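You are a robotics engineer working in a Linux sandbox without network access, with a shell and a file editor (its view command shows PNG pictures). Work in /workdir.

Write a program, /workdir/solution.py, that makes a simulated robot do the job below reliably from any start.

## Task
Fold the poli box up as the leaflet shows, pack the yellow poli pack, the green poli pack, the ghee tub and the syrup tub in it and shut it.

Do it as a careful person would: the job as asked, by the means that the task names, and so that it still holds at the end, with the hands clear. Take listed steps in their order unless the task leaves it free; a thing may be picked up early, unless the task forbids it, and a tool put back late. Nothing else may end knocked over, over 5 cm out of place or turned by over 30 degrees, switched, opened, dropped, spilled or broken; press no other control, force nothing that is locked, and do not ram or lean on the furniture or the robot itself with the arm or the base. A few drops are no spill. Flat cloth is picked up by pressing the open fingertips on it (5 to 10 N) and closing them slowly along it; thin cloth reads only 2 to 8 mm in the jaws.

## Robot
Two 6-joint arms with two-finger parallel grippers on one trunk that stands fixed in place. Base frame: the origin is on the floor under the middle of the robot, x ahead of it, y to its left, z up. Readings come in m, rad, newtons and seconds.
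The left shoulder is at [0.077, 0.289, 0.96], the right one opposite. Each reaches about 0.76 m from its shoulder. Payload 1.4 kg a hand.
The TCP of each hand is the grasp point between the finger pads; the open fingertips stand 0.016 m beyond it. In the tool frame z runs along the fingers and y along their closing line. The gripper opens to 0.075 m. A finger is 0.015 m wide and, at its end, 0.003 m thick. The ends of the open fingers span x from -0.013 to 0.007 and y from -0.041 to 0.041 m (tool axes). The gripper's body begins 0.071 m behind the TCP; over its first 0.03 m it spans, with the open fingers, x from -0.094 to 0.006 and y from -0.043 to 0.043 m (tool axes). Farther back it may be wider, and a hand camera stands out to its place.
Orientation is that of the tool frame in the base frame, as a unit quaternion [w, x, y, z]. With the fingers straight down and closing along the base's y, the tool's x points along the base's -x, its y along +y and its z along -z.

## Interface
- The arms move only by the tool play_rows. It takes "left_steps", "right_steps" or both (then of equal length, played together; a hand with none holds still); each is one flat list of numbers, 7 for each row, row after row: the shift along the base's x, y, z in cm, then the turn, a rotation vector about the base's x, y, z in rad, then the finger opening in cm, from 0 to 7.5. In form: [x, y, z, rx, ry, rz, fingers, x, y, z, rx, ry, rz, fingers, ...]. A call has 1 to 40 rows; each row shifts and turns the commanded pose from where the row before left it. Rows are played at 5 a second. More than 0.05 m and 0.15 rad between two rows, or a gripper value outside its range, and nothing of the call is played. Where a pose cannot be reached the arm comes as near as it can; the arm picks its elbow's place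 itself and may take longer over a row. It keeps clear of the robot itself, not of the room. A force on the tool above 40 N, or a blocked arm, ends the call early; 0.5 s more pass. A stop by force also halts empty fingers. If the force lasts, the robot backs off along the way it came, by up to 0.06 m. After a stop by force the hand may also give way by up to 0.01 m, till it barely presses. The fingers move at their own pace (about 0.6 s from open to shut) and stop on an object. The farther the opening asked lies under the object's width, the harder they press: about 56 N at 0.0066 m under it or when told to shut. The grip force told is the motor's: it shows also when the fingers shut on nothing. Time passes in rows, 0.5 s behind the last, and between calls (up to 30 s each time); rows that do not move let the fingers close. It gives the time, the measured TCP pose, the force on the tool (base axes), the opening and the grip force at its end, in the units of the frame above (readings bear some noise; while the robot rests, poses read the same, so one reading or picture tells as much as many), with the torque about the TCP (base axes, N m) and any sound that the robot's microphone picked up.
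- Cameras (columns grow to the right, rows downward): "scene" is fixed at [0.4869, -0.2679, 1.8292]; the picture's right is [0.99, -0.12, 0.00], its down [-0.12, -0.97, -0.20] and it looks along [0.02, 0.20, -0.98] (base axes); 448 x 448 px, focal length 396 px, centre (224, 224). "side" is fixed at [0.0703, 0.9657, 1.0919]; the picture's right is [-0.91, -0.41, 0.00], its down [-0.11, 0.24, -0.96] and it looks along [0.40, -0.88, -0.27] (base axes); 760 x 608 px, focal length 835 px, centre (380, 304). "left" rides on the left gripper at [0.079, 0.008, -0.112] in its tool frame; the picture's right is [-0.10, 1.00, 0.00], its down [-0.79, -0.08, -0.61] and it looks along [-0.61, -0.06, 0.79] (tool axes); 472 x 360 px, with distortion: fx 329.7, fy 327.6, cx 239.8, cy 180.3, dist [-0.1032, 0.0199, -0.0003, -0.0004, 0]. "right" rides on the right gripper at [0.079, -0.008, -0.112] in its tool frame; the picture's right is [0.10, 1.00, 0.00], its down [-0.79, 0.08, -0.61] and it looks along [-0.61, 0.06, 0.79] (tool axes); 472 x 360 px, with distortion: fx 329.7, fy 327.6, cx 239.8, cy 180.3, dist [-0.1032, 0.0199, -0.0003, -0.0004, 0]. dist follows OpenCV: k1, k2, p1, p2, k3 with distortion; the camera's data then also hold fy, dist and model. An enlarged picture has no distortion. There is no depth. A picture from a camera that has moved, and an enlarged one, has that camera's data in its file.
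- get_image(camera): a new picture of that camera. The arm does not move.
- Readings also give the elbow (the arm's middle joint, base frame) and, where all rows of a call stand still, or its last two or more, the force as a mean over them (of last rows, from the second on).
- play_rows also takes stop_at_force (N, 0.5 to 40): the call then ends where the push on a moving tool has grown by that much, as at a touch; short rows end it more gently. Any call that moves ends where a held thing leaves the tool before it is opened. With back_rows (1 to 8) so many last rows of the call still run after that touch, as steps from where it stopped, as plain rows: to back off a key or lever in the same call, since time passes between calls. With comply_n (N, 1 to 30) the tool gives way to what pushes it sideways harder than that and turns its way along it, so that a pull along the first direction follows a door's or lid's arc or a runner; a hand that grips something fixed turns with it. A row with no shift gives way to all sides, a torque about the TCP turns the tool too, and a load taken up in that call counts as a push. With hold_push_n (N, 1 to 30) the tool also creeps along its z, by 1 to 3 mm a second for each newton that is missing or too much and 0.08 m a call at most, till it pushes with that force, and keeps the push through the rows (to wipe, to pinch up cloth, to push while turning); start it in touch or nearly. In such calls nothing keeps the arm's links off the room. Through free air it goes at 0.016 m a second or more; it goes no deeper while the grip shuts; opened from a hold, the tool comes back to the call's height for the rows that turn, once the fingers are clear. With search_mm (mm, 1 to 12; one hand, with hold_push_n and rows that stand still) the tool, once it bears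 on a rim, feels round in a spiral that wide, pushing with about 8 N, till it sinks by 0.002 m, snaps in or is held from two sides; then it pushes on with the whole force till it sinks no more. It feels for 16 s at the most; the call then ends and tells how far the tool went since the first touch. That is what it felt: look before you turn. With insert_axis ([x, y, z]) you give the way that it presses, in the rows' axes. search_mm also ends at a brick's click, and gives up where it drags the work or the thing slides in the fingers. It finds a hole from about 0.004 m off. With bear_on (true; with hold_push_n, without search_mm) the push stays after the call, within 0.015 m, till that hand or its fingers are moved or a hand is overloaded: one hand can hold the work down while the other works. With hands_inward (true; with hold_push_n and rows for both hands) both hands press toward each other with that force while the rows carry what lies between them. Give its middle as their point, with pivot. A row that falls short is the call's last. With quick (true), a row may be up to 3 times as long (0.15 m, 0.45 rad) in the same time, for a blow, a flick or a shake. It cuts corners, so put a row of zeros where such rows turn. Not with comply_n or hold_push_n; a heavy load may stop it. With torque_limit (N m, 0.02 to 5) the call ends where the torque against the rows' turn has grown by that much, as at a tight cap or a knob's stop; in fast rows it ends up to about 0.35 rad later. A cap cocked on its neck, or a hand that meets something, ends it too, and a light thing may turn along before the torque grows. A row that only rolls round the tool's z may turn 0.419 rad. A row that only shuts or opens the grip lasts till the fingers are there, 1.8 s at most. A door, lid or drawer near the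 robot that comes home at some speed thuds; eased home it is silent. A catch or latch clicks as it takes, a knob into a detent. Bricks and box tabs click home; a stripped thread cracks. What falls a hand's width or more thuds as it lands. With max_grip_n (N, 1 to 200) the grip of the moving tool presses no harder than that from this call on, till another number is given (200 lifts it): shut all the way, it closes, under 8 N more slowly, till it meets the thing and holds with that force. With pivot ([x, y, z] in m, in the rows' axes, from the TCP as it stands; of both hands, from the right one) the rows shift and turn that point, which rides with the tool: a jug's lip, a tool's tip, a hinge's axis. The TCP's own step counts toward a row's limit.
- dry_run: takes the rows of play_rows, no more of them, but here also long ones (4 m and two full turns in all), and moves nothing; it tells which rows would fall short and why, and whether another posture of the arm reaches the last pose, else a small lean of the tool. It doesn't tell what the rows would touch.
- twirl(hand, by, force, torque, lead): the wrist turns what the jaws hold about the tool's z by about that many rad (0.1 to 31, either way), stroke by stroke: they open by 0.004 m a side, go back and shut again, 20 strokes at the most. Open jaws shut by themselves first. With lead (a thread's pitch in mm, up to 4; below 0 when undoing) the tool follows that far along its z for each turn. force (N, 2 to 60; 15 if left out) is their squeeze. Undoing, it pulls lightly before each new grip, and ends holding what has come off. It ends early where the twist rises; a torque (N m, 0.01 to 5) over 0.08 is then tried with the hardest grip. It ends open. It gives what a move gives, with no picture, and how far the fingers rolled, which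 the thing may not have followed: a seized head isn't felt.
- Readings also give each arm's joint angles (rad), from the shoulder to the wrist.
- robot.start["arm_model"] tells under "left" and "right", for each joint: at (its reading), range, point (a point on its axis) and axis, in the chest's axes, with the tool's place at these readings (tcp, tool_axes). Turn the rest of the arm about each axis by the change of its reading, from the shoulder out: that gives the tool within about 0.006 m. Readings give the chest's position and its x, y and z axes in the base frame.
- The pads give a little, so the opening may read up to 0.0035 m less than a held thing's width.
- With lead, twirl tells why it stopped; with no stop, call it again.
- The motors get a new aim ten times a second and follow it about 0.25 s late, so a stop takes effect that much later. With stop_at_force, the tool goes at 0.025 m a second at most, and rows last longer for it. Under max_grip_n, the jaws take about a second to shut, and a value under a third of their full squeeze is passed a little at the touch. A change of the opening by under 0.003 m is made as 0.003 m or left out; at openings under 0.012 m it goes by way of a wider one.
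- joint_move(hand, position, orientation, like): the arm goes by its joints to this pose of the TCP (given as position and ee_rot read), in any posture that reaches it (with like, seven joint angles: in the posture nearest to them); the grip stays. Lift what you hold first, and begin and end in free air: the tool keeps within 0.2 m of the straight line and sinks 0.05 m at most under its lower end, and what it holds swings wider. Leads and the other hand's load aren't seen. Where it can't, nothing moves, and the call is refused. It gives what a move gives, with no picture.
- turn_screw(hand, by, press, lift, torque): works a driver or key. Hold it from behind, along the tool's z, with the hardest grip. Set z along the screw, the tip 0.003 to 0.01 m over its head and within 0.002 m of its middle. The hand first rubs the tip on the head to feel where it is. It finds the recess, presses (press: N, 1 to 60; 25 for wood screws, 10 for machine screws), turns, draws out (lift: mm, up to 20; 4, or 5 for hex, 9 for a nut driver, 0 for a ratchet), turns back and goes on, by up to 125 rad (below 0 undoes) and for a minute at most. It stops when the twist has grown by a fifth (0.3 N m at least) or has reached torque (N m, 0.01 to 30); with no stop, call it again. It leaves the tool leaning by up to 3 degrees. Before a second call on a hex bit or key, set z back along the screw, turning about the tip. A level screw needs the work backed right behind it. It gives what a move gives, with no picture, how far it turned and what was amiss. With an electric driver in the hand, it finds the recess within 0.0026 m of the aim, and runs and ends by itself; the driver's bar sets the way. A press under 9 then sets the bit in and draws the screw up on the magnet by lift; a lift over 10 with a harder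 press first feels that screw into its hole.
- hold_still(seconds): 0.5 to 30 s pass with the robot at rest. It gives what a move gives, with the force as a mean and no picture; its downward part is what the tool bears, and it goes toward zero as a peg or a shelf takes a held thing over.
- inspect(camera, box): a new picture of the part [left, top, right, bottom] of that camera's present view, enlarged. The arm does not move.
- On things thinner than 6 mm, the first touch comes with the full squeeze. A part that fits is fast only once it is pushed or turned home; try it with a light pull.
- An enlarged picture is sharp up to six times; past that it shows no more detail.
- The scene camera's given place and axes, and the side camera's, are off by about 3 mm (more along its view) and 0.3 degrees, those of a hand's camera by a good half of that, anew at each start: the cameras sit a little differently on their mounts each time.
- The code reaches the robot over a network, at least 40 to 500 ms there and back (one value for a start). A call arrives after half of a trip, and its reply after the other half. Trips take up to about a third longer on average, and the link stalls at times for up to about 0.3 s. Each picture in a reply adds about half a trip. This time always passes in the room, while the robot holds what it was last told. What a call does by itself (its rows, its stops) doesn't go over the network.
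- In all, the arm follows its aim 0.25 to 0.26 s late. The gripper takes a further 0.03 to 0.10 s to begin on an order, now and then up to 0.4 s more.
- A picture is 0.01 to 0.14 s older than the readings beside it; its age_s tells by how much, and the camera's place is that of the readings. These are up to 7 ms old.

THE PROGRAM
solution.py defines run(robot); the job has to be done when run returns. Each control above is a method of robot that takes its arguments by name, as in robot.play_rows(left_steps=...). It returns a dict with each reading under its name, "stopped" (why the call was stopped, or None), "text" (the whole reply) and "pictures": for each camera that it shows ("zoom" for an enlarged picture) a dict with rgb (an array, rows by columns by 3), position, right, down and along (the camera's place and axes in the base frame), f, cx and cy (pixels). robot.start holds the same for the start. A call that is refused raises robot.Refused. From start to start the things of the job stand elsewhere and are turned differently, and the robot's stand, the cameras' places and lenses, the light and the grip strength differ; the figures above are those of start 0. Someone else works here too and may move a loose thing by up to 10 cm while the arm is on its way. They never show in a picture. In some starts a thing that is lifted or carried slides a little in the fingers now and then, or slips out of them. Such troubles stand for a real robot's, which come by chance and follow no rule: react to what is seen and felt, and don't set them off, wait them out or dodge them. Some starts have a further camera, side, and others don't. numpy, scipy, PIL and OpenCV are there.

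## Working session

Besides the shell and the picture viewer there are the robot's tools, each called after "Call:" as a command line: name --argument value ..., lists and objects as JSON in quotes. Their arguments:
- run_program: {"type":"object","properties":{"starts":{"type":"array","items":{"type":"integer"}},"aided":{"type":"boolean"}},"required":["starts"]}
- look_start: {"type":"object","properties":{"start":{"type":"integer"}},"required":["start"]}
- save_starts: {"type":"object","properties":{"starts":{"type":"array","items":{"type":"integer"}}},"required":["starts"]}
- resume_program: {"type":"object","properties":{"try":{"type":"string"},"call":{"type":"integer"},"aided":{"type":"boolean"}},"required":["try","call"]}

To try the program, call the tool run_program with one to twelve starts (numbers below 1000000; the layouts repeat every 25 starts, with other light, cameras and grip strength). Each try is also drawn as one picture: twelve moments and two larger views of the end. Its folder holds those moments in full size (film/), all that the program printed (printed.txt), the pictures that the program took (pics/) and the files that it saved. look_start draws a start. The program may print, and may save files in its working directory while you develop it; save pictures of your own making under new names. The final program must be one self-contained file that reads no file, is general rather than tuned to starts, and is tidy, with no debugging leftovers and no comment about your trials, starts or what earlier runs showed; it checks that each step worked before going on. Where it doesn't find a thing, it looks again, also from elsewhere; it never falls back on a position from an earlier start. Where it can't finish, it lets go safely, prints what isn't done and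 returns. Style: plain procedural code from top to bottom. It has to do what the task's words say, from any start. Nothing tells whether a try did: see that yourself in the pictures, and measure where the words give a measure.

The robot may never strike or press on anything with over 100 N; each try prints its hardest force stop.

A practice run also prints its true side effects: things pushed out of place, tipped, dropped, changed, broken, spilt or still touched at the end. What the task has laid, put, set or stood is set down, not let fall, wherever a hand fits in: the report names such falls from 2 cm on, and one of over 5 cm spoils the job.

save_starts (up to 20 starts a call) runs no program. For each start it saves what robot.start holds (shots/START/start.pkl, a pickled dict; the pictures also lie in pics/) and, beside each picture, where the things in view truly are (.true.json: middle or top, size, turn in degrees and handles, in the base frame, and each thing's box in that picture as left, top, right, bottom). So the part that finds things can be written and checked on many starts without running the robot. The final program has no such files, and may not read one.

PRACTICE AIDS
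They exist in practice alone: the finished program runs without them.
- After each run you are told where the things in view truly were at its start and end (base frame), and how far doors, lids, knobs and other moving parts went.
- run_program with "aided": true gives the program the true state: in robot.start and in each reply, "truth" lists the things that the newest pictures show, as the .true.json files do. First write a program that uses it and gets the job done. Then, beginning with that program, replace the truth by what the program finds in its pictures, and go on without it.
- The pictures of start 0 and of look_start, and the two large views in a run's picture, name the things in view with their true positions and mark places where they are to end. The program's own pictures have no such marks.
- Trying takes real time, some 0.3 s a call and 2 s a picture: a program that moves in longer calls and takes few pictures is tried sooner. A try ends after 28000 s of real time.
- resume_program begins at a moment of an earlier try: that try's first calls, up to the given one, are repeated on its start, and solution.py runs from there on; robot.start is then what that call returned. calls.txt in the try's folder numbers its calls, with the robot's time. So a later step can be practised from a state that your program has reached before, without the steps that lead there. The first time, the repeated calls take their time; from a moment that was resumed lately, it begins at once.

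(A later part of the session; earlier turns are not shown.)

Call:
resume_program --try "010_start0" --call 30 --aided true

```text
start 0: the program ran to its end; ended at 211 s after 43 calls; force stops 0; side effects: none; picture: runs/015_start0/film.png
truly, at the start (base frame, m): poli box middle [0.373, 0.09, 0.741], turned 49.0 degrees; poli pack middle [0.678, -0.099, 0.757], turned -55.0 degrees; poli box inside top [0.372, 0.091, 0.743], turned 49.0 degrees; poli pack middle [0.612, -0.145, 0.757], turned -55.0 degrees; ghee tub middle [0.516, -0.156, 0.759], turned -55.0 degrees; syrup tub middle [0.568, -0.23, 0.759], turned -55.0 degrees; poli box back wall middle [0.282, 0.17, 0.741], turned to -0.0 degrees (shut 90.0, open 0.0); poli box left side middle [0.297, 0.003, 0.741], turned to 0.0 degrees (shut 90.0, open 0.0); poli box left back ear middle [0.207, 0.082, 0.741], turned to 0.0 degrees (shut 90.0, open 0.0); poli box right side middle [0.449, 0.178, 0.741], turned to 0.0 degrees (shut 90.0, open 0.0); poli box right back ear middle [0.358, 0.256, 0.741], turned to 0.0 degrees (shut 90.0, open 0.0); poli box front wall middle [0.464, 0.011, 0.741], turned to -0.0 degrees (shut 90.0, open 0.0); poli box left front ear middle [0.39, -0.077, 0.741], turned to -0.0 degrees (shut 90.0, open 0.0); poli box lid middle [0.195, 0.245, 0.741], turned to 0.0 degrees (shut 90.0, open 0.0); poli box wall top middle [0.485, -0.007, 0.741], turned to -0.0 degrees (shut 90.0, open 0.0); poli box left lid wing middle [0.123, 0.168, 0.741], turned to 0.0 degrees (shut 90.0, open 0.0)
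truly, at the end (base frame, m): poli box middle [0.376, 0.094, 0.742], turned 49.0 degrees; poli pack middle [0.678, -0.099, 0.757], turned -55.0 degrees; poli box inside top [0.375, 0.095, 0.743], turned 49.0 degrees; poli pack middle [0.612, -0.145, 0.757], turned -55.0 degrees; ghee tub middle [0.516, -0.156, 0.759], turned -55.0 degrees; syrup tub middle [0.568, -0.23, 0.759], turned -55.0 degrees; poli box right back ear middle [0.362, 0.258, 0.754], turned to 27.6 degrees (shut 90.0, open 0.0); poli box front wall middle [0.468, 0.016, 0.742], turned to 0.0 degrees (shut 90.0, open 0.0); poli box wall top middle [0.489, -0.002, 0.742], turned to -0.0 degrees (shut 90.0, open 0.0); poli box inner wall middle [0.509, -0.02, 0.742], turned to -0.0 degrees (shut 90.0, open 0.0); poli box right lid wing middle [0.263, 0.33, 0.742], turned to -0.0 degrees (shut 90.0, open 0.0); poli box back wall middle [0.284, 0.173, 0.742], turned to -0.0 degrees (shut 90.0, open 0.0); poli box right front ear middle [0.544, 0.102, 0.742], turned to 0.0 degrees (shut 90.0, open 0.0); poli box right side middle [0.451, 0.182, 0.742], turned to 0.1 degrees (shut 90.0, open 0.0); poli box left front ear middle [0.394, -0.073, 0.742], turned to 0.0 degrees (shut 90.0, open 0.0); poli box left side middle [0.301, 0.006, 0.742], turned to 0.1 degrees (shut 90.0, open 0.0)
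truly, parts that move: poli box back wall turns from 90 (shut) to 0 (open) degrees: -0 at the start, -0 to 0.1 on the way, -0 at the end; poli box left side turns from 90 (shut) to 0 (open) degrees: 0 at the start, 0 to 0.1 on the way, 0.1 at the end; poli box left back ear turns from 90 (shut) to 0 (open) degrees: 0 at the start, 0 to 0 on the way, 0 at the end; poli box right side turns from 90 (shut) to 0 (open) degrees: 0 at the start, -0.1 to 0.1 on the way, 0.1 at the end; poli box right back ear turns from 90 (shut) to 0 (open) degrees: 0 at the start, 0 to 56.4 on the way, 27.6 at the end; poli box front wall turns from 90 (shut) to 0 (open) degrees: -0 at the start, -0 to -0 on the way, 0 at the end; poli box left front ear turns from 90 (shut) to 0 (open) degrees: -0 at the start, -0 to -0 on the way, 0 at the end; poli box lid turns from 90 (shut) to 0 (open) degrees: 0 at the start, -0.1 to 0 on the way, 0 at the end
.7  77.5   2.5] [114.  152.5  -1. ] F [-1.1  3.  24.3] gap 75.1 grip 0.1 
squeeze tips [113.6  83.    1.9] [113.9 151.9  -0.7] F [ 0.3  5.7 24. ] gap 69.0 grip 4.6 
3 tips [113.8  83.7   1.6] [114.1 149.9   4.8] F [ 0.4  7.8 19. ] gap 66.3 grip 4.6 
3 #36 RBE=7 [(array([1., 2., 3.]), np.float64(0.3), 0)]
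10 tips [113.9  84.4   2.1] [114.3 147.9  13.7] F [ 2.   2.6 16.8] gap 64.6 grip 8.4 
10 #38 RBE=16 [(array([1., 2., 3.]), np.float64(0.3), 0)]
20 tips [113.9  84.2   2.3] [114.3 143.8  24.5] F [ 0.   2.5 13.2] gap 63.6 grip 3.5 
20 #40 RBE=28 [(array([0., 1., 3.]), np.float64(0.3), 0)]
rel #42 RBE=9 [(array([0., 1., 3.]), np.float64(0.3), 0)]
(156, -7) tips [113.7  80.5   7.2] [113.7 155.3   0.5] F [-0.6  0.5  6.2] gap 75.1 grip 0.1 
(140, -4) tips [112.7  78.7   4.3] [112.8 153.7   0.7] F [0.6 4.4 3.3] gap 75.1 grip 0.0 
(127, -4) tips [112.   72.1   3.3] [112.  146.9   1.1] F [-0.2  7.9  5.6] gap 74.8 grip 0.1 
8 tips [112.   71.2   6.1] [112.  146.3   4. ] F [ 1.5  3.7 -0.5] gap 75.1 grip 0.6 
8 #50 RBE=12 [(array([ 4., -0.,  2.]), np.float64(0.3), 0)]
18 tips [111.8  68.6  16.5] [112.1 143.7  14.5] F [ 1.5  2.8 -0.9] gap 75.1 grip 0.3 
18 #52 RBE=24 [(array([ 5., -1.,  2.]), np.float64(0.3), 0)]
28 tips [111.9  63.1  26. ] [112.2 138.2  24.1] F [ 1.4  3.5 -0.5] gap 75.1 grip 0.0 
28 #54 RBE=35 [(array([ 5., -1.,  2.]), np.float64(0.3), 0)]
36 tips [110.2  54.3  34.7] [110.3 129.3  32.9] F [-0.5  3.3  0. ] gap 75.1 grip 0.1 
36 #56 RBE=50 [(array([ 5., -1.,  2.]), np.float64(0.3), 0)]
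rel #58 RBE=23 [(array([ 5., -1.,  2.]), np.float64(0.3), 0)]
(156, -7) tips [113.7  90.7  39.6] [113.1 155.2   1.7] F [-1.5  3.9 11.5] gap 74.8 grip 0.0 
(140, -4) tips [114.8  87.8  37.2] [112.6 153.9   1.6] F [ 0.8 11.2 16.7] gap 75.1 grip 0.1 
(127, -4) tips [115.   85.6  33.8] [112.5 153.4   1.5] F [-0.2 14.5 21.4] gap 75.1 grip 1.0 
8 tips [114.7  85.3  33.6] [112.4 153.4   2.2] F [2.4 7.8 6.2] gap 75.1 grip 0.3 
8 #64 RBE=23 [(array([ 5., -1.,  2.]), np.float64(0.3), 0)]
18 tips [111.8  66.6  47.9] [111.4 132.7  12. ] F [-0.4  0.9 -1. ] gap 75.1 grip 0.0 
18 #66 RBE=30 [(array([ 5., -1.,  2.]), np.float64(0.3), 0)]
28 tips [111.7  58.7  59. ] [111.2 124.5  22.8] F [ 0.1  1.4 -0.5] gap 75.1 grip 0.0 
28 #68 RBE=44 [(array([ 5., -1.,  2.]), np.float64(0.3), 0)]
36 tips [109.9  50.7  68. ] [109.6 116.4  31.6] F [ 0.4  1.3 -1.4] gap 75.1 grip 0.1 
36 #70 RBE=56 [(array([ 5., -1.,  2.]), np.float64(0.3), 0)]
rel #72 RBE=28 [(array([ 5., -1.,  2.]), np.float64(0.3), 0)]
```

```bash
cd /workdir; ls dev runs tmp; wc -l dev/*
```

```text
dev:
10_geom.py
20_arm.py
30_see.py
40_cal.py
90_dbg.py
base0.py
build.sh
kin.py
outline.py

runs:
003_start9
004_start4
005_start0
006_start0
006_start21
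007_start0
008_start0
009_start0
010_start0
011_start0
012_start0
013_start0
014_start0
015_start0

tmp:
006_start0.pkl
006_start21.pkl
a.png
e1.py
fit0.py
fit1.py
mont.py
ov.py
rect.py
sheet.py
sheet0.png
sheet18.png
sheet9.png
t_find.py
t_plan.py
  135 dev/10_geom.py
  196 dev/20_arm.py
  134 dev/30_see.py
  128 dev/40_cal.py
   47 dev/90_dbg.py
   41 dev/base0.py
    3 dev/build.sh
   20 dev/kin.py
    2 dev/outline.py
  706 total
```

```bash
cd /workdir; cat dev/10_geom.py dev/20_arm.py
```

```text
import numpy as np
import cv2
from scipy import ndimage
from scipy.spatial.transform import Rotation

MM = 0.001
HANDS = ("left", "right")
EX, EY, EZ = np.eye(3)
DOWN = np.diag([-1.0, 1.0, -1.0])
S = {}  # all that is known of the robot and the room


class Trouble(Exception):
    """The job cannot go on."""


# ---------------------------------------------------------------- geometry

def unit(v):
    return np.asarray(v, float) / np.linalg.norm(v)


def rot(v):
    return cv2.Rodrigues(np.asarray(v, float))[0]


def turn(axis, degrees):
    return rot(np.asarray(axis, float) * np.radians(degrees))


def rotvec(R):
    return Rotation.from_matrix(R).as_rotvec()


def from_quat(q):
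    return Rotation.from_quat([q[1], q[2], q[3], q[0]]).as_matrix()


# ---------------------------------------------------------------- the blank
# Box frame: X across, Y from the front wall to the lid, Z up from the table; lengths in mm.

CARD = 3.0


def mirrored(points):
    return [(-x, y) for x, y in points[::-1]]


def both_halves(points):
    return points + mirrored(points)


SIDE = [(91.5, -94), (139.6, -94), (139.6, 94), (91.5, 94)]
FRONT_EAR = [(94.8, -93.3), (94.8, -153), (127.5, -153), (137.7, -133), (137.7, -93.3)]
BACK_EAR = [(137.7, 93.3), (137.7, 128.5), (127.5, 148.3), (94.8, 148.3), (94.8, 93.3)]
WING = [(87, 151), (95, 153), (103, 158.5), (111, 167), (119, 179.5), (127, 195), (127, 305.4), (87, 321)]
# name: parent, point on the crease, axis of folding, outline (anticlockwise)
PANELS = {
    "base": (None, (0, 0), EZ, both_halves([(91.5, -96.5), (91.5, 96.5)])),
    "left side": ("base", (-91.5, 0), EY, mirrored(SIDE)),
    "right side": ("base", (91.5, 0), -EY, SIDE),
    "left front ear": ("left side", (0, -93.3), -EX, mirrored(FRONT_EAR)),
    "right front ear": ("right side", (0, -93.3), -EX, FRONT_EAR),
    "left back ear": ("left side", (0, 93.3), EX, mirrored(BACK_EAR)),
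    "right back ear": ("right side", (0, 93.3), EX, BACK_EAR),
    "front wall": ("base", (0, -96.5), -EX, both_halves([(92.9, -144.5), (92.9, -96.5)])),
    "wall top": ("front wall", (0, -144.5), -EX, both_halves([(88.6, -151.5), (89, -144.5)])),
    "inner wall": ("wall top", (0, -151.5), -EX, both_halves(
        [(32.5, -198), (34, -201), (66, -201), (67.5, -198), (85.8, -198), (88.6, -151.5)])),
    "back wall": ("base", (0, 96.5), EX, both_halves([(91.5, 96.5), (91.5, 144.6)])),
    "lid": ("back wall", (0, 144.6), EX, both_halves([(87, 144.6), (87, 327.6)])),
    "left lid wing": ("lid", (-87, 0), EY, mirrored(WING)),
    "right lid wing": ("lid", (87, 0), -EY, WING),
    "lid flap": ("lid", (0, 327.6), EX, both_halves([(82, 327.6), (70.6, 367.5)])),
}
SLOTS = [[(x - 18.5, -92.7), (x - 18.5, -88), (x + 18.5, -88), (x + 18.5, -92.7)] for x in (-50.5, 50.5)]


def panel_frames(angles):
    """For each panel (R, t), which takes its points from the flat blank to the folded box."""
    frames = {"base": (np.eye(3), np.zeros(3))}
    for name, (parent, point, axis, _) in PANELS.items():
        if parent:
            R, t = frames[parent]
            M, p = turn(axis, angles[name]), np.array([*point, CARD / 2])
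            frames[name] = (R @ M, R @ (p - M @ p) + t)
    return frames


def to_world(points, box=None):
    x, y, z, yaw = S["box"] if box is None else box
    return np.asarray(points, float) * MM @ rot(EZ * yaw).T + [x, y, z]


def to_box(points):
    return (np.asarray(points, float) - S["box"][:3]) @ box_axes() / MM


def box_axes():
    return rot(EZ * S["box"][3])


def along_outline(outline, step):
    """Points along a polygon and the outward normals there."""
    points, normals = [], []
    outline = np.array(outline, float)
    for a, b in zip(outline, np.roll(outline, -1, 0)):
        length = np.linalg.norm(b - a)
        if length > 6:
            n = max(1, int(length / step))
            points += [a + (b - a) * (k + 0.5) / n for k in range(n)]
            normals += [np.array([b[1] - a[1], a[0] - b[0]]) / length] * n
    return np.array(points), np.array(normals)


def within(outline, points):
    shape = np.array(outline, np.float32)
    return np.array([cv2.pointPolygonTest(shape, (float(x), float(y)), False) >= 0 for x, y in points])


def flat_edges():
    """Points and normals along the cut edges of the flat blank."""
    points, normals = [], []
    for _, _, _, outline in PANELS.values():
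        p, n = along_outline(outline, 4)
        free = ~np.any([within(panel[3], p + n) for panel in PANELS.values()], 0)
        points.append(p[free])
        normals.append(n[free])
    for slot in SLOTS:
        p, n = along_outline(slot, 2)
        points.append(p)
        normals.append(n)
    points, normals = np.vstack(points), np.vstack(normals)
    return np.c_[points, np.full(len(points), CARD)], np.c_[normals, np.zeros(len(points))]


# ---------------------------------------------------------------- the arms

JOINTS = [0, 1, 3, 4, 5, 6]
TIP = 16.0  # mm from the TCP to the fingertips
LINK_WEIGHTS = np.array([0.0, 13.7, 9.8, 4.4, 3.9, 6.9])


def forward(hand, q):
    """The tool's place and axes, and the joints' points and axes, at the joint angles q."""
    arm = S["arms"][hand]
    R, t = np.eye(3), S["chest"]
    points, axes = np.empty((6, 3)), np.empty((6, 3))
    for j in range(6):
        p, a = arm["point"][j], arm["axis"][j]
        points[j], axes[j] = R @ p + t, R @ a
        M = cv2.Rodrigues(a * (q[j] - arm["at"][j]))[0]
        t, R = R @ (p - M @ p) + t, R @ M
    return R @ arm["tcp"] + t, R @ arm["tool"], points, axes


def inverse(hand, p, R, q):
    """Joint angles near q for a tool pose, and by how much (m) they miss it."""
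    q, limits = np.array(q, float), S["arms"][hand]["range"]
    for _ in range(25):
        p1, R1, points, axes = forward(hand, q)
        miss = np.r_[p - p1, 0.2 * cv2.Rodrigues(R @ R1.T)[0].ravel()]
        if np.abs(miss).max() < 2e-4:
            break
        J = np.vstack([np.cross(axes, p1 - points).T, 0.2 * axes.T])
        step = J.T @ np.linalg.solve(J @ J.T + 1e-4 * np.eye(6), miss)
        q = np.clip(q + step * min(1.0, 0.5 / np.abs(step).max()), limits[:, 0], limits[:, 1])
    return q, np.linalg.norm(miss)


def arm_error(hand, q, cal=None):
    """The motion (M, t) that takes the tool from where it is read to where it is."""
    cal = S["cal"][hand] if cal is None else cal
    p0, R0, points, axes = forward(hand, q)
    centres = np.vstack([(points[:4] + points[1:5]) / 2, points[5], points[5] + 0.03 * R0[:, 2]])
    moments = np.cumsum((centres * LINK_WEIGHTS[:, None])[::-1], 0)[::-1]
    weights = np.cumsum(LINK_WEIGHTS[::-1])[::-1]
    torques = (np.cross(moments - points * weights[:, None], -EZ) * axes).sum(1)
    p1, R1, _, _ = forward(hand, q + cal[:6] + cal[6:12] * torques)
    M = R1 @ R0.T
    return M, p1 - M @ p0


def joints(hand, reply=None):
    return np.array((reply or S["reply"])[hand + "_joint angles"])[JOINTS]


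def read_pose(hand):
    return np.array(S["reply"][hand + "_position"]), from_quat(S["reply"][hand + "_ee_rot"])


def true_pose(hand):
    M, t = arm_error(hand, joints(hand))
    p, R = read_pose(hand)
    return M @ p + t, M @ R


def begin(robot):
    start = robot.start
    S.update(robot=robot, reply=start, chest=np.array(start["chest position"]), arms={}, cal={}, aim={}, sent={})
    for hand in HANDS:
        model = start["arm_model"][hand]
        S["arms"][hand] = dict(
            at=np.array(model["at"])[JOINTS], range=np.array(model["range"])[JOINTS],
            point=np.array(model["point"])[JOINTS], axis=np.array([unit(model["axis"][j]) for j in JOINTS]),
            tcp=np.array(model["tcp"]), tool=Rotation.from_matrix(np.array(model["tool_axes"]).T).as_matrix())
        S["cal"][hand] = ARM_GUESS.copy()
        S["sent"][hand] = read_pose(hand)
        S["aim"][hand] = (*true_pose(hand), 75.0)


# joint offsets, joint flex per N m, shift and turn of the camera on its mount
ARM_GUESS = np.r_[np.zeros(6), np.radians([0, 0.07, 0.3, 0.7, 0.65, 0]), np.zeros(6)]
ARM_DOUBT = np.r_[np.radians([1, 1.5, 1.5, 2, 2, 3]), np.radians([1e-3, 0.04, 0.12, 0.35, 0.3, 1e-3]),
                  [0.0015] * 3, [0.003] * 3]


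def between(a, b, s):
    """The pose (place, axes, opening) at the fraction s of the way from a to b."""
    return a[0] + (b[0] - a[0]) * s, rot(rotvec(b[1] @ a[1].T) * s) @ a[1], a[2] + (b[2] - a[2]) * s


def line(a, b, step=35.0, rows=1):
    """Rows from pose a to pose b, at most step mm apart."""
    angle = np.linalg.norm(rotvec(b[1] @ a[1].T))
    n = int(max(rows, np.ceil(np.linalg.norm(b[0] - a[0]) / (step * MM)), np.ceil(angle / min(0.13, step * 0.012))))
    return [between(a, b, (k + 1) / n) for k in range(n)]


def play(paths, **options):
    """Move the hands through true poses, one a row. Gives the reason if the move was stopped."""
    count = max(len(path) for path in paths.values())
    for first in range(0, count, 40):
        steps = {}
        for hand, path in paths.items():
            q, (p0, R0), flat = joints(hand), S["sent"][hand], []
            M, t = arm_error(hand, q)
            for k in range(first, min(first + 40, count)):
                p, R, opening = S["aim"][hand] = path[min(k, len(path) - 1)]
                q, _ = inverse(hand, M.T @ (p - t), M.T @ R, q)
                M, t = arm_error(hand, q)
                p, R = M.T @ (p - t), M.T @ R
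                shift, spin = p - p0, rotvec(R @ R0.T)
                shift *= min(1.0, 0.049 / (np.linalg.norm(shift) + 1e-9))
                spin *= min(1.0, 0.148 / (np.linalg.norm(spin) + 1e-9))
                flat += [*(shift * 100), *spin, np.clip(opening / 10, 0, 7.5)]
                p0, R0 = p0 + shift, rot(spin) @ R0
            S["sent"][hand] = p0, R0
            steps[hand + "_steps"] = [float(v) for v in flat]
        S["reply"] = S["robot"].play_rows(**steps, **options)
        text = S["reply"]["text"]
        short = [hand for hand in paths if S["reply"]["stopped"] or hand + " hand out of reach" in text]
        for hand in short:
            S["sent"][hand] = read_pose(hand)
            S["aim"][hand] = (*true_pose(hand), S["aim"][hand][2])
        if short:
            print("short:", [l for l in text.splitlines() if "reach" in l or "stopped" in l])
            return S["reply"]["stopped"] or "out of reach"
    return None


def move(hand, *poses, step=35.0, rows=1, **options):
    path, last = [], S["aim"][hand]
    for pose in poses:
        path += line(last, pose, step, rows)
        last = pose
    return play({hand: path}, **options)


def tool(point, axes, opening, at=(0, 0, 0)):
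    """The pose that has the tool's point `at` (mm) at `point` of the box frame, with `axes` in that frame."""
    return to_world(np.asarray(point, float) - axes @ np.asarray(at, float)), box_axes() @ axes, float(opening)


def heading(hand, p):
    foot = S["arms"][hand]["point"][0]
    return np.degrees(np.arctan2(p[1] - foot[1], p[0] - foot[0]))


def posture(hand, p):
    """Joint angles from which to start a search for a pose at p."""
    return np.array([np.radians(heading(hand, p)) * S["arms"][hand]["axis"][0][2], 0.6, 1.6, 0.9, np.pi / 2, 0.0])


def joints_for(hand, pose, q=None):
    """Joint angles for a true pose, and the room (rad) that they leave to their ends; below 0 if out of reach."""
    p, R = pose[:2]
    if q is None:
        q, _ = inverse(hand, p, R, posture(hand, p))
        if _ > 0.001:
            q, _ = inverse(hand, p, R, np.r_[posture(hand, p)[:5], -np.sign(q[5]) * 1.5])
    M, t = arm_error(hand, q)
    q, miss = inverse(hand, M.T @ (p - t), M.T @ R, q)
    limits = S["arms"][hand]["range"]
    room = np.minimum(q - limits[:, 0], limits[:, 1] - q) - [0, 0, 0.15, 0, 0, 0]
    return q, room.min() if miss < 0.001 else -0.1 - 5 * miss


def pose_at(hand, q, opening):
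    p, R, _, _ = forward(hand, q)
    M, t = arm_error(hand, q)
    return M @ p + t, M @ R, opening


def swing(hand, q0, q1, opening):
    """Rows that turn the joints evenly from q0 to q1."""
    way = np.linalg.norm(forward(hand, q0)[0] - forward(hand, q1)[0])
    n = int(np.ceil(max(way / 0.03, np.abs(q1 - q0).sum() / 0.16, np.abs(q1 - q0).max() / 0.1, 1)))
    return [pose_at(hand, q0 + (q1 - q0) * (k + 1) / n, opening) for k in range(n)]


def raised(pose, height):
    return pose[0] + EZ * max(0.0, TABLE + height * MM - pose[0][2]), pose[1], pose[2]


def travel(hand, pose, height=110, **options):
    """Go up, across by the joints, and down to a pose."""
    start = S["aim"][hand]
    q0, _ = joints_for(hand, raised(start, height), joints(hand))
    q1, room = joints_for(hand, pose)
    q2, _ = joints_for(hand, raised(pose, height), q1)
    if room < 0:
        print("unreachable", hand, q1, room)
    path = line(start, pose_at(hand, q0, start[2])) + swing(hand, q0, q2, pose[2])
    return play({hand: path + line(path[-1], pose, 25)}, **options)


def park(hand):
    """Lift the hand and put it out of the way."""
    travel(hand, pose_at(hand, np.array([-0.35, 0.1, 1.55, 1.3, np.pi / 2, 0.0]), S["aim"][hand][2]), 160)
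```

```bash
cd /workdir; cat dev/30_see.py dev/40_cal.py dev/90_dbg.py dev/build.sh
```

```text
# ---------------------------------------------------------------- pictures

def camera_of(picture):
    cam = dict(picture)
    cam["position"] = np.array(picture["position"], float)
    cam["axes"] = Rotation.from_matrix(np.array([picture[k] for k in ("right", "down", "along")], float).T).as_matrix()
    return cam


def moved(cam, M, t):
    return dict(cam, position=M @ cam["position"] + t, axes=M @ cam["axes"])


def nudged(cam, v):
    """The camera shifted and turned by v, in its own axes."""
    return dict(cam, position=cam["position"] + cam["axes"] @ v[:3], axes=cam["axes"] @ rot(v[3:]))


def project(cam, points):
    """Pixel indices of points; those far outside the view land outside the picture."""
    d = (points - cam["position"]) @ cam["axes"]
    depth = np.maximum(d[..., 2], 0.005)
    x, y = d[..., 0] / depth, d[..., 1] / depth
    if cam.get("dist") is not None:
        r2 = np.minimum(x * x + y * y, 1.6)
        gain = 1 + cam["dist"][0] * r2 + cam["dist"][1] * r2 * r2
        x, y = x * gain, y * gain
    return np.stack([cam["f"] * x + cam["cx"] - 0.5, cam.get("fy", cam["f"]) * y + cam["cy"] - 0.5], -1)


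def sample(image, uv):
    return ndimage.map_coordinates(image, [uv[..., 1], uv[..., 0]], order=1)


def gripper_parts(opening):
    """Corners (tool frame, mm) of convex pieces that make up the gripper."""
    parts = []
    for s in (-1, 1):
        g = opening / 2
        parts.append([(x, s * (g + y), z) for x, y, z in (
            (-8, 0, 16), (6, 0, 16), (-8, 3, 16), (6, 3, 16), (-56, 0, -37), (-56, 16, -37),
            (8, 0, -71), (8, 26, -71), (-94, 0, -71), (-94, 26, -71), (-94, 0, -58), (-94, 26, -58))])
    parts.append([(x, y, z) for x in (-94, 8) for y in (-52, 52) for z in (-71, -100)])
    return [np.array(part, float) for part in parts]


def paint(mask, cam, corners):
    """Mark what a convex thing covers in a picture."""
    points = np.vstack([np.linspace(a, b, 4) for a in corners for b in corners])
    points = points[(points - cam["position"]) @ cam["axes"][:, 2] > 0.012]
    if len(points) > 2:
        hull = cv2.convexHull(np.clip(project(cam, points), -3000, 3000).astype(np.int32))
        cv2.fillConvexPoly(mask, hull, 1)


def hand_picture(hand):
    """A picture of a hand's camera, placed by the readings, with its own fingers masked."""
    cam = camera_of(S["robot"].get_image(camera=hand)["pictures"][hand])
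    p, R = read_pose(hand)
    mask = np.zeros(cam["rgb"].shape[:2], np.uint8)
    for part in gripper_parts(S["reply"][hand + "_finger_gap"] / MM):
        paint(mask, cam, p + part * MM @ R.T)
    cam.update(hand=hand, q=joints(hand), hidden=cv2.dilate(mask, np.ones((15, 15))) > 0)
    return cam


def corrected(cam, cal=None):
    """A camera put where it truly is."""
    if "hand" in cam:
        cal = S["cal"][cam["hand"]] if cal is None else cal
        return nudged(moved(cam, *arm_error(cam["hand"], cam["q"], cal)), cal[12:])
    return nudged(cam, S["cal"]["scene"] if cal is None else cal)


def scene_picture(points=None):
    """A picture of the scene camera, enlarged to the given points."""
    if points is None:
        cam = camera_of(S["robot"].get_image(camera="scene")["pictures"]["scene"])
    else:
        uv = project(S["scene"], points)
        size = S["scene"]["rgb"].shape[0]
        half = int(np.clip((uv.max(0) - uv.min(0)).max() / 2 + 6, size / 12, size / 2))
        u, v = np.clip((uv.max(0) + uv.min(0)) / 2, half, size - half).astype(int).tolist()
        reply = S["robot"].inspect(camera="scene", box=[u - half, v - half, u + half, v + half])
        cam = camera_of(reply["pictures"]["zoom"])
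    cam["hidden"] = np.zeros(cam["rgb"].shape[:2], bool)
    return cam


def slopes(cam, blur=0.8):
    """The gradient of the logarithm of the blue channel, in which card stands out against wood."""
    gy, gx = np.gradient(ndimage.gaussian_filter(np.log(cam["rgb"][..., 2].astype(np.float32) + 20), blur))
    gx[cam["hidden"]] = gy[cam["hidden"]] = 0
    return gx, gy


PLAN = (0.0, -0.8, 0.003, 334, 534)  # the table plan: x and y of its corner, m a cell, cells along x and y


def plan_points(z):
    x, y = np.meshgrid(np.arange(PLAN[3]), np.arange(PLAN[4]), indexing="ij")
    return np.stack([PLAN[0] + x * PLAN[2], PLAN[1] + y * PLAN[2], np.full(x.shape, z)], -1)


def plan_view(cam, z):
    """The picture laid on the level plane at height z."""
    uv = project(cam, plan_points(z)).astype(np.float32)
    return cv2.remap(np.ascontiguousarray(cam["rgb"]), uv[..., 0], uv[..., 1], cv2.INTER_LINEAR).astype(np.float32)


def find_blank(cam, table):
    """Search the whole table for the flat blank's outline. Gives its pose and how well it fits."""
    view = plan_view(cam, table + CARD * MM)
    pale = ndimage.gaussian_filter(np.log((view[..., 2] + 8) / (view[..., 0] + 8)) + 0.4 * np.log(view[..., 1] + 8), 0.7)
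    dark = ndimage.binary_dilation(view.max(2) < 40, iterations=1)
    gx, gy = np.gradient(pale)
    weight = ~dark / np.sqrt(gx ** 2 + gy ** 2 + 0.04 ** 2)
    gx, gy = (np.pad(g * weight, 140).astype(np.float32) for g in (gx, gy))
    points, normals = flat_edges()
    best = (-1.0, None)
    for degrees in np.arange(-180, 180, 2.0):
        M = turn(EZ, degrees)
        cells, n = np.round(points @ M.T * MM / PLAN[2]).astype(int) + 140, normals @ M.T
        score = 0
        for g, k in ((gx, 0), (gy, 1)):
            kernel = np.zeros((281, 281), np.float32)
            np.add.at(kernel, (cells[:, 0], cells[:, 1]), -n[:, k])
            score = score + cv2.matchTemplate(g, kernel, cv2.TM_CCORR)
        i, j = np.unravel_index(score.argmax(), score.shape)
        if score[i, j] > best[0]:
            best = score[i, j], np.array([PLAN[0] + i * PLAN[2], PLAN[1] + j * PLAN[2], table, np.radians(degrees)])
    return best[1], best[0] / len(points)


# ---------------------------------------------------------------- calibration on the flat blank

def edge_normals(cam, points, normals):
    """Pixels of edge points, and the unit normals of the edges in the picture."""
    uv = project(cam, points)
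    out = project(cam, points + normals * MM) - uv
    tangent = project(cam, points + np.cross(normals, EZ) * MM) - uv
    across = np.c_[tangent[:, 1], -tangent[:, 0]]
    across *= np.sign((across * out).sum(1))[:, None] / (np.linalg.norm(across, axis=1)[:, None] + 1e-9)
    return uv, across


def fit_blank(cam, reach, doubt):
    """Turn and shift a camera till the flat blank's edges fall on those in its picture.

    Gives the camera, the information matrix of its pose and the number of edge points that were found.
    """
    points, normals = S["flat edges"]
    points, normals = to_world(points), normals @ box_axes().T
    d = (points - cam["position"]) @ cam["axes"]
    seen = (d[:, 2] > 0.03) & (np.linalg.norm(d, axis=1) < 1.5 * d[:, 2])
    points, normals = points[seen], normals[seen]
    gx, gy = slopes(cam)
    wide_x, wide_y = slopes(cam, 1.7)
    size = np.array(gx.shape[::-1])
    uv, across = edge_normals(cam, points, normals)
    centre, span = np.array([cam["cx"], cam["cy"]]), np.arange(-reach, reach + 1, 2)
    shifts = np.stack(np.meshgrid(span, span), -1).reshape(-1, 2)
    best = (-1e9, 0.0, (0, 0))
    for roll in np.radians(np.arange(-(reach // 6), reach // 6 + 1)) * ("hand" in cam):
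        px = np.round((uv - centre) @ rot(EZ * roll)[:2, :2].T + centre + shifts[:, None]).astype(int)
        inside = ((px >= 0) & (px < size)).all(-1)
        px[~inside] = 0
        fall = -(wide_x[px[..., 1], px[..., 0]] * across[:, 0] + wide_y[px[..., 1], px[..., 0]] * across[:, 1])
        score = (np.clip(fall, -0.02, 0.04) * inside).sum(1)
        best = max(best, (score.max(), roll, tuple(shifts[score.argmax()])))
    v = np.array([0, 0, 0, best[2][1] / cam["f"], -best[2][0] / cam["f"], -best[1]])
    prior = np.diag(np.asarray(doubt) ** -2.0)
    for width in (8, 6, 4, 3, 2, 2):
        uv, across = edge_normals(nudged(cam, v), points, normals)
        offsets = np.arange(-width, width + 0.1, 0.25)
        probe = uv[:, None] + offsets[:, None] * across[:, None]
        fall = -(sample(gx, probe) * across[:, :1] + sample(gy, probe) * across[:, 1:])
        peak = fall.argmax(1)
        found = (fall.max(1) > 0.025) & (peak > 0) & (peak < len(offsets) - 1)
        J = np.stack([((project(nudged(cam, v + e * 1e-4), points) - uv) * across).sum(1) / 1e-4 for e in np.eye(6)], 1)
        step = np.zeros(6)
        for _ in range(5):
            weight = found / (1 + ((offsets[peak] - J @ step) / (width / 4)) ** 2)
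            information = J.T @ (J * weight[:, None])
            step = np.linalg.solve(information + prior, J.T @ (weight * offsets[peak]) - prior @ v)
        v += step
    return nudged(cam, v), information, int((weight > 0.4).sum())


def in_box_frame(cam, box):
    R = rot(EZ * box[3])
    return R.T @ (cam["position"] - box[:3]), R.T @ cam["axes"]


def sight_blank(cam, reach):
    """Measure where a camera stands to the blank, and keep that for the calibration."""
    fitted, information, count = fit_blank(corrected(cam), reach, [0.01] * 3 + [0.06] * 3)
    if count < 50:
        return False
    slack = np.diag(np.array([0.0005] * 3 + [0.0018] * 3) ** 2) * ("hand" in cam)
    spread = np.linalg.inv(information + np.eye(6) * 1e-3) + slack
    bare = {k: cam[k] for k in ("position", "axes", "hand", "q") if k in cam}
    S["sights"].append((bare, in_box_frame(fitted, S["box"]), np.linalg.cholesky(np.linalg.inv(spread)).T))
    return True


def solve_calibration():
    """The errors of the arms and cameras and the blank's pose that explain all sights best."""
    slots = {"left": np.arange(18), "right": np.arange(18, 36), "scene": np.arange(36, 42)}
    guess = np.r_[ARM_GUESS, ARM_GUESS, np.zeros(6), S["box"][:2], TABLE, S["box"][3]]
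    doubt = np.r_[ARM_DOUBT, ARM_DOUBT, 0.003, 0.003, 0.006, [0.005] * 3, 0.1, 0.1, 0.002, 0.5]
    x = np.r_[S["cal"]["left"], S["cal"]["right"], S["cal"]["scene"], S["box"]]

    def miss(x, cam, seen, scale):
        p, R = in_box_frame(corrected(cam, x[slots[cam.get("hand", "scene")]]), x[42:])
        return scale @ np.r_[seen[1].T @ (p - seen[0]), rotvec(seen[1].T @ R)]

    for _ in range(3):
        A, b = np.diag(doubt ** -2.0), (guess - x) / doubt ** 2
        for sight in S["sights"]:
            r, J = miss(x, *sight), np.zeros((6, len(x)))
            for k in np.r_[slots[sight[0].get("hand", "scene")], 42:46]:
                J[:, k] = (miss(x + np.eye(len(x))[k] * 1e-5, *sight) - r) / 1e-5
            weight = 1 / (1 + r @ r / 60)
            A, b = A + weight * J.T @ J, b - weight * J.T @ r
        x = x + np.linalg.solve(A, b)
    S["cal"].update({name: x[index] for name, index in slots.items()})
    S["box"] = x[42:]
    return [float(np.linalg.norm(miss(x, *sight))) for sight in S["sights"]]


TABLE = 0.74
CAMERA = np.array([79.0, 0.0, -112.0])


def calibrate(hand, count):
    """Look at the blank from poses that differ in all joints."""
    rng, poses = np.random.default_rng(0), []
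    for _ in range(1500):
        target = to_world([rng.uniform(-90, 90), rng.uniform(-130, 60), 0])
        R = (turn(EZ, heading(hand, target)) @ turn(EY, rng.uniform(-50, 15)) @ turn(EX, rng.uniform(-35, 35))
             @ turn(EZ, rng.uniform(-90, 90)) @ DOWN)
        look = R @ unit([-0.4, 0, 0.9])
        eye = target - look * rng.uniform(0.21, 0.30)
        p = eye - R @ CAMERA * MM
        if look[2] > -0.7 or eye[0] < 0.23 or p[0] < 0.25 or p[2] < TABLE + 0.085:
            continue
        q, miss = inverse(hand, p, R, posture(hand, p))
        if miss < 0.001 and abs(q[5]) < 1.7 and abs(q[3]) < 1.4 and q[2] > 0.45:
            poses.append((q, p, R))
        if len(poses) == 50:
            break
    chosen = poses[:1]
    while len(chosen) < min(count, len(poses)):
        chosen.append(max(poses, key=lambda a: min(np.linalg.norm((a[0] - b[0]) * [2, 2, 1, 2, 2, 1]) for b in chosen)))
    for k, (q, p, R) in enumerate(sorted(chosen, key=lambda a: a[0][5])):
        travel(hand, (p, R, 75.0), 130 if k == 0 else 0)
        if sight_blank(hand_picture(hand), 36 if k < 2 else 18):
            misses = solve_calibration()
    print(hand, np.round(misses, 1))


import pickle, time
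np.set_printoptions(precision=1, suppress=True, linewidth=200)
class Counter:
    def __init__(s, r, n=0): s.r = r; s.n = n; s.start = r.start; s.Refused = r.Refused
    def __getattr__(s, k):
        def f(**kw):
            s.n += 1
            s.last = getattr(s.r, k)(**kw)
            return s.last
        return f
def save(tag):
    print('SAVED', tag, 'call', S['robot'].n)
    pickle.dump(({k: v for k, v in S.items() if k != 'robot'}, S['robot'].n), open(f'state_{tag}.pkl', 'wb'))
def load(robot, path):
    d, n = pickle.load(open(path, 'rb')); S.update(d); S['robot'] = Counter(robot, n)
SHORT = lambda n: ''.join(w[0] for w in n.split()[2:]).upper()
def angles(tag='', cam='scene'):
    if cam == 'scene': scene_picture(to_world([[-150, -200, 0], [150, -200, 0], [-150, 200, 0], [150, 200, 0]])); r = S['robot'].last
    elif cam == 'side': r = side()
    else: r = S['robot'].get_image(camera=cam)
    T = r.get('truth', [])
    b = [t for t in T if t['name'] == 'poli box']
    print(tag, '#%d' % S['robot'].n, ' '.join(f"{SHORT(t['name'])}={t['now']:.0f}" for t in T if 'now' in t and abs(t['now']) > .6), [(to_box(t['centre']).round(), round(t['yaw'] - np.degrees(S['box'][3]), 1), t['tilt']) for t in b])
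def side(at=(0, 0, 40), size=0.3):
    c = camera_of(S['side']); P = to_world(at); u = project(c, P); s = size / 2 * c['f'] / ((P - c['position']) @ c['axes'][:, 2])
    H, W = c['rgb'].shape[:2]; s = min(s, H / 2 - 1); u = np.clip(u, s, [W - s, H - s])
    return S['robot'].inspect(camera='side', box=[int(u[0] - s), int(u[1] - s), int(u[0] + s), int(u[1] + s)])
def show(h, tag=''):
    p, R = true_pose(h); a = S['aim'][h]; B = box_axes()
    print(tag, h[0], 'tip', to_box(p + R[:, 2] * TIP * MM), 'lag', (p - a[0]) @ B / MM, 'rot', np.degrees(rotvec(R @ a[1].T)) @ B, 'F', np.array(S['reply'][h + '_wrist_force']) @ B, 'gap %.1f' % (S['reply'][h + '_finger_gap'] / MM), S['reply']['stopped'] or '', [l for l in S['reply']['text'].split('\n') if 'sound' in l or 'click' in l or 'short' in l] or '')
def setup(robot):
    begin(Counter(robot)); S['side'] = robot.start['pictures'].get('side')
    S['flat edges'] = flat_edges(); S['sights'] = []; S['cal']['scene'] = np.zeros(6)
    for h in HANDS: park(h)
    S['scene'] = scene_picture()
    S['box'], score = find_blank(S['scene'], TABLE)
    sight_blank(scene_picture(to_world([[-150, -210, 0], [150, -210, 0], [-150, 370, 0], [150, 370, 0]])), 12)
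    solve_calibration()
    for h in HANDS:
        calibrate(h, 6); park(h)
    print(S['box'] * [1000, 1000, 1000, 57.296], score)
    for h in HANDS: c = S['cal'][h]; print(h, np.degrees(c[:12]), c[12:15] * 1000)
    save('cal')
def tips(h, t=''):
    p, R = true_pose(h); g = S['reply'][h + '_finger_gap'] / MM
    print(t, 'tips', to_box(p + R @ [0, -g / 2, 16] * MM), to_box(p + R @ [0, g / 2, 16] * MM), 'F', np.array(S['reply'][h + '_wrist_force']) @ box_axes(), 'gap %.1f grip %.1f' % (g, S['reply'][h + '_finger_force']), S['reply']['stopped'] or '')
#!/bin/bash
# usage: dev/build.sh  (experiment on stdin)
cd /workdir; cat dev/[1-9]?_*.py > solution.py; cat >> solution.py; python3 -m py_compile solution.py
```

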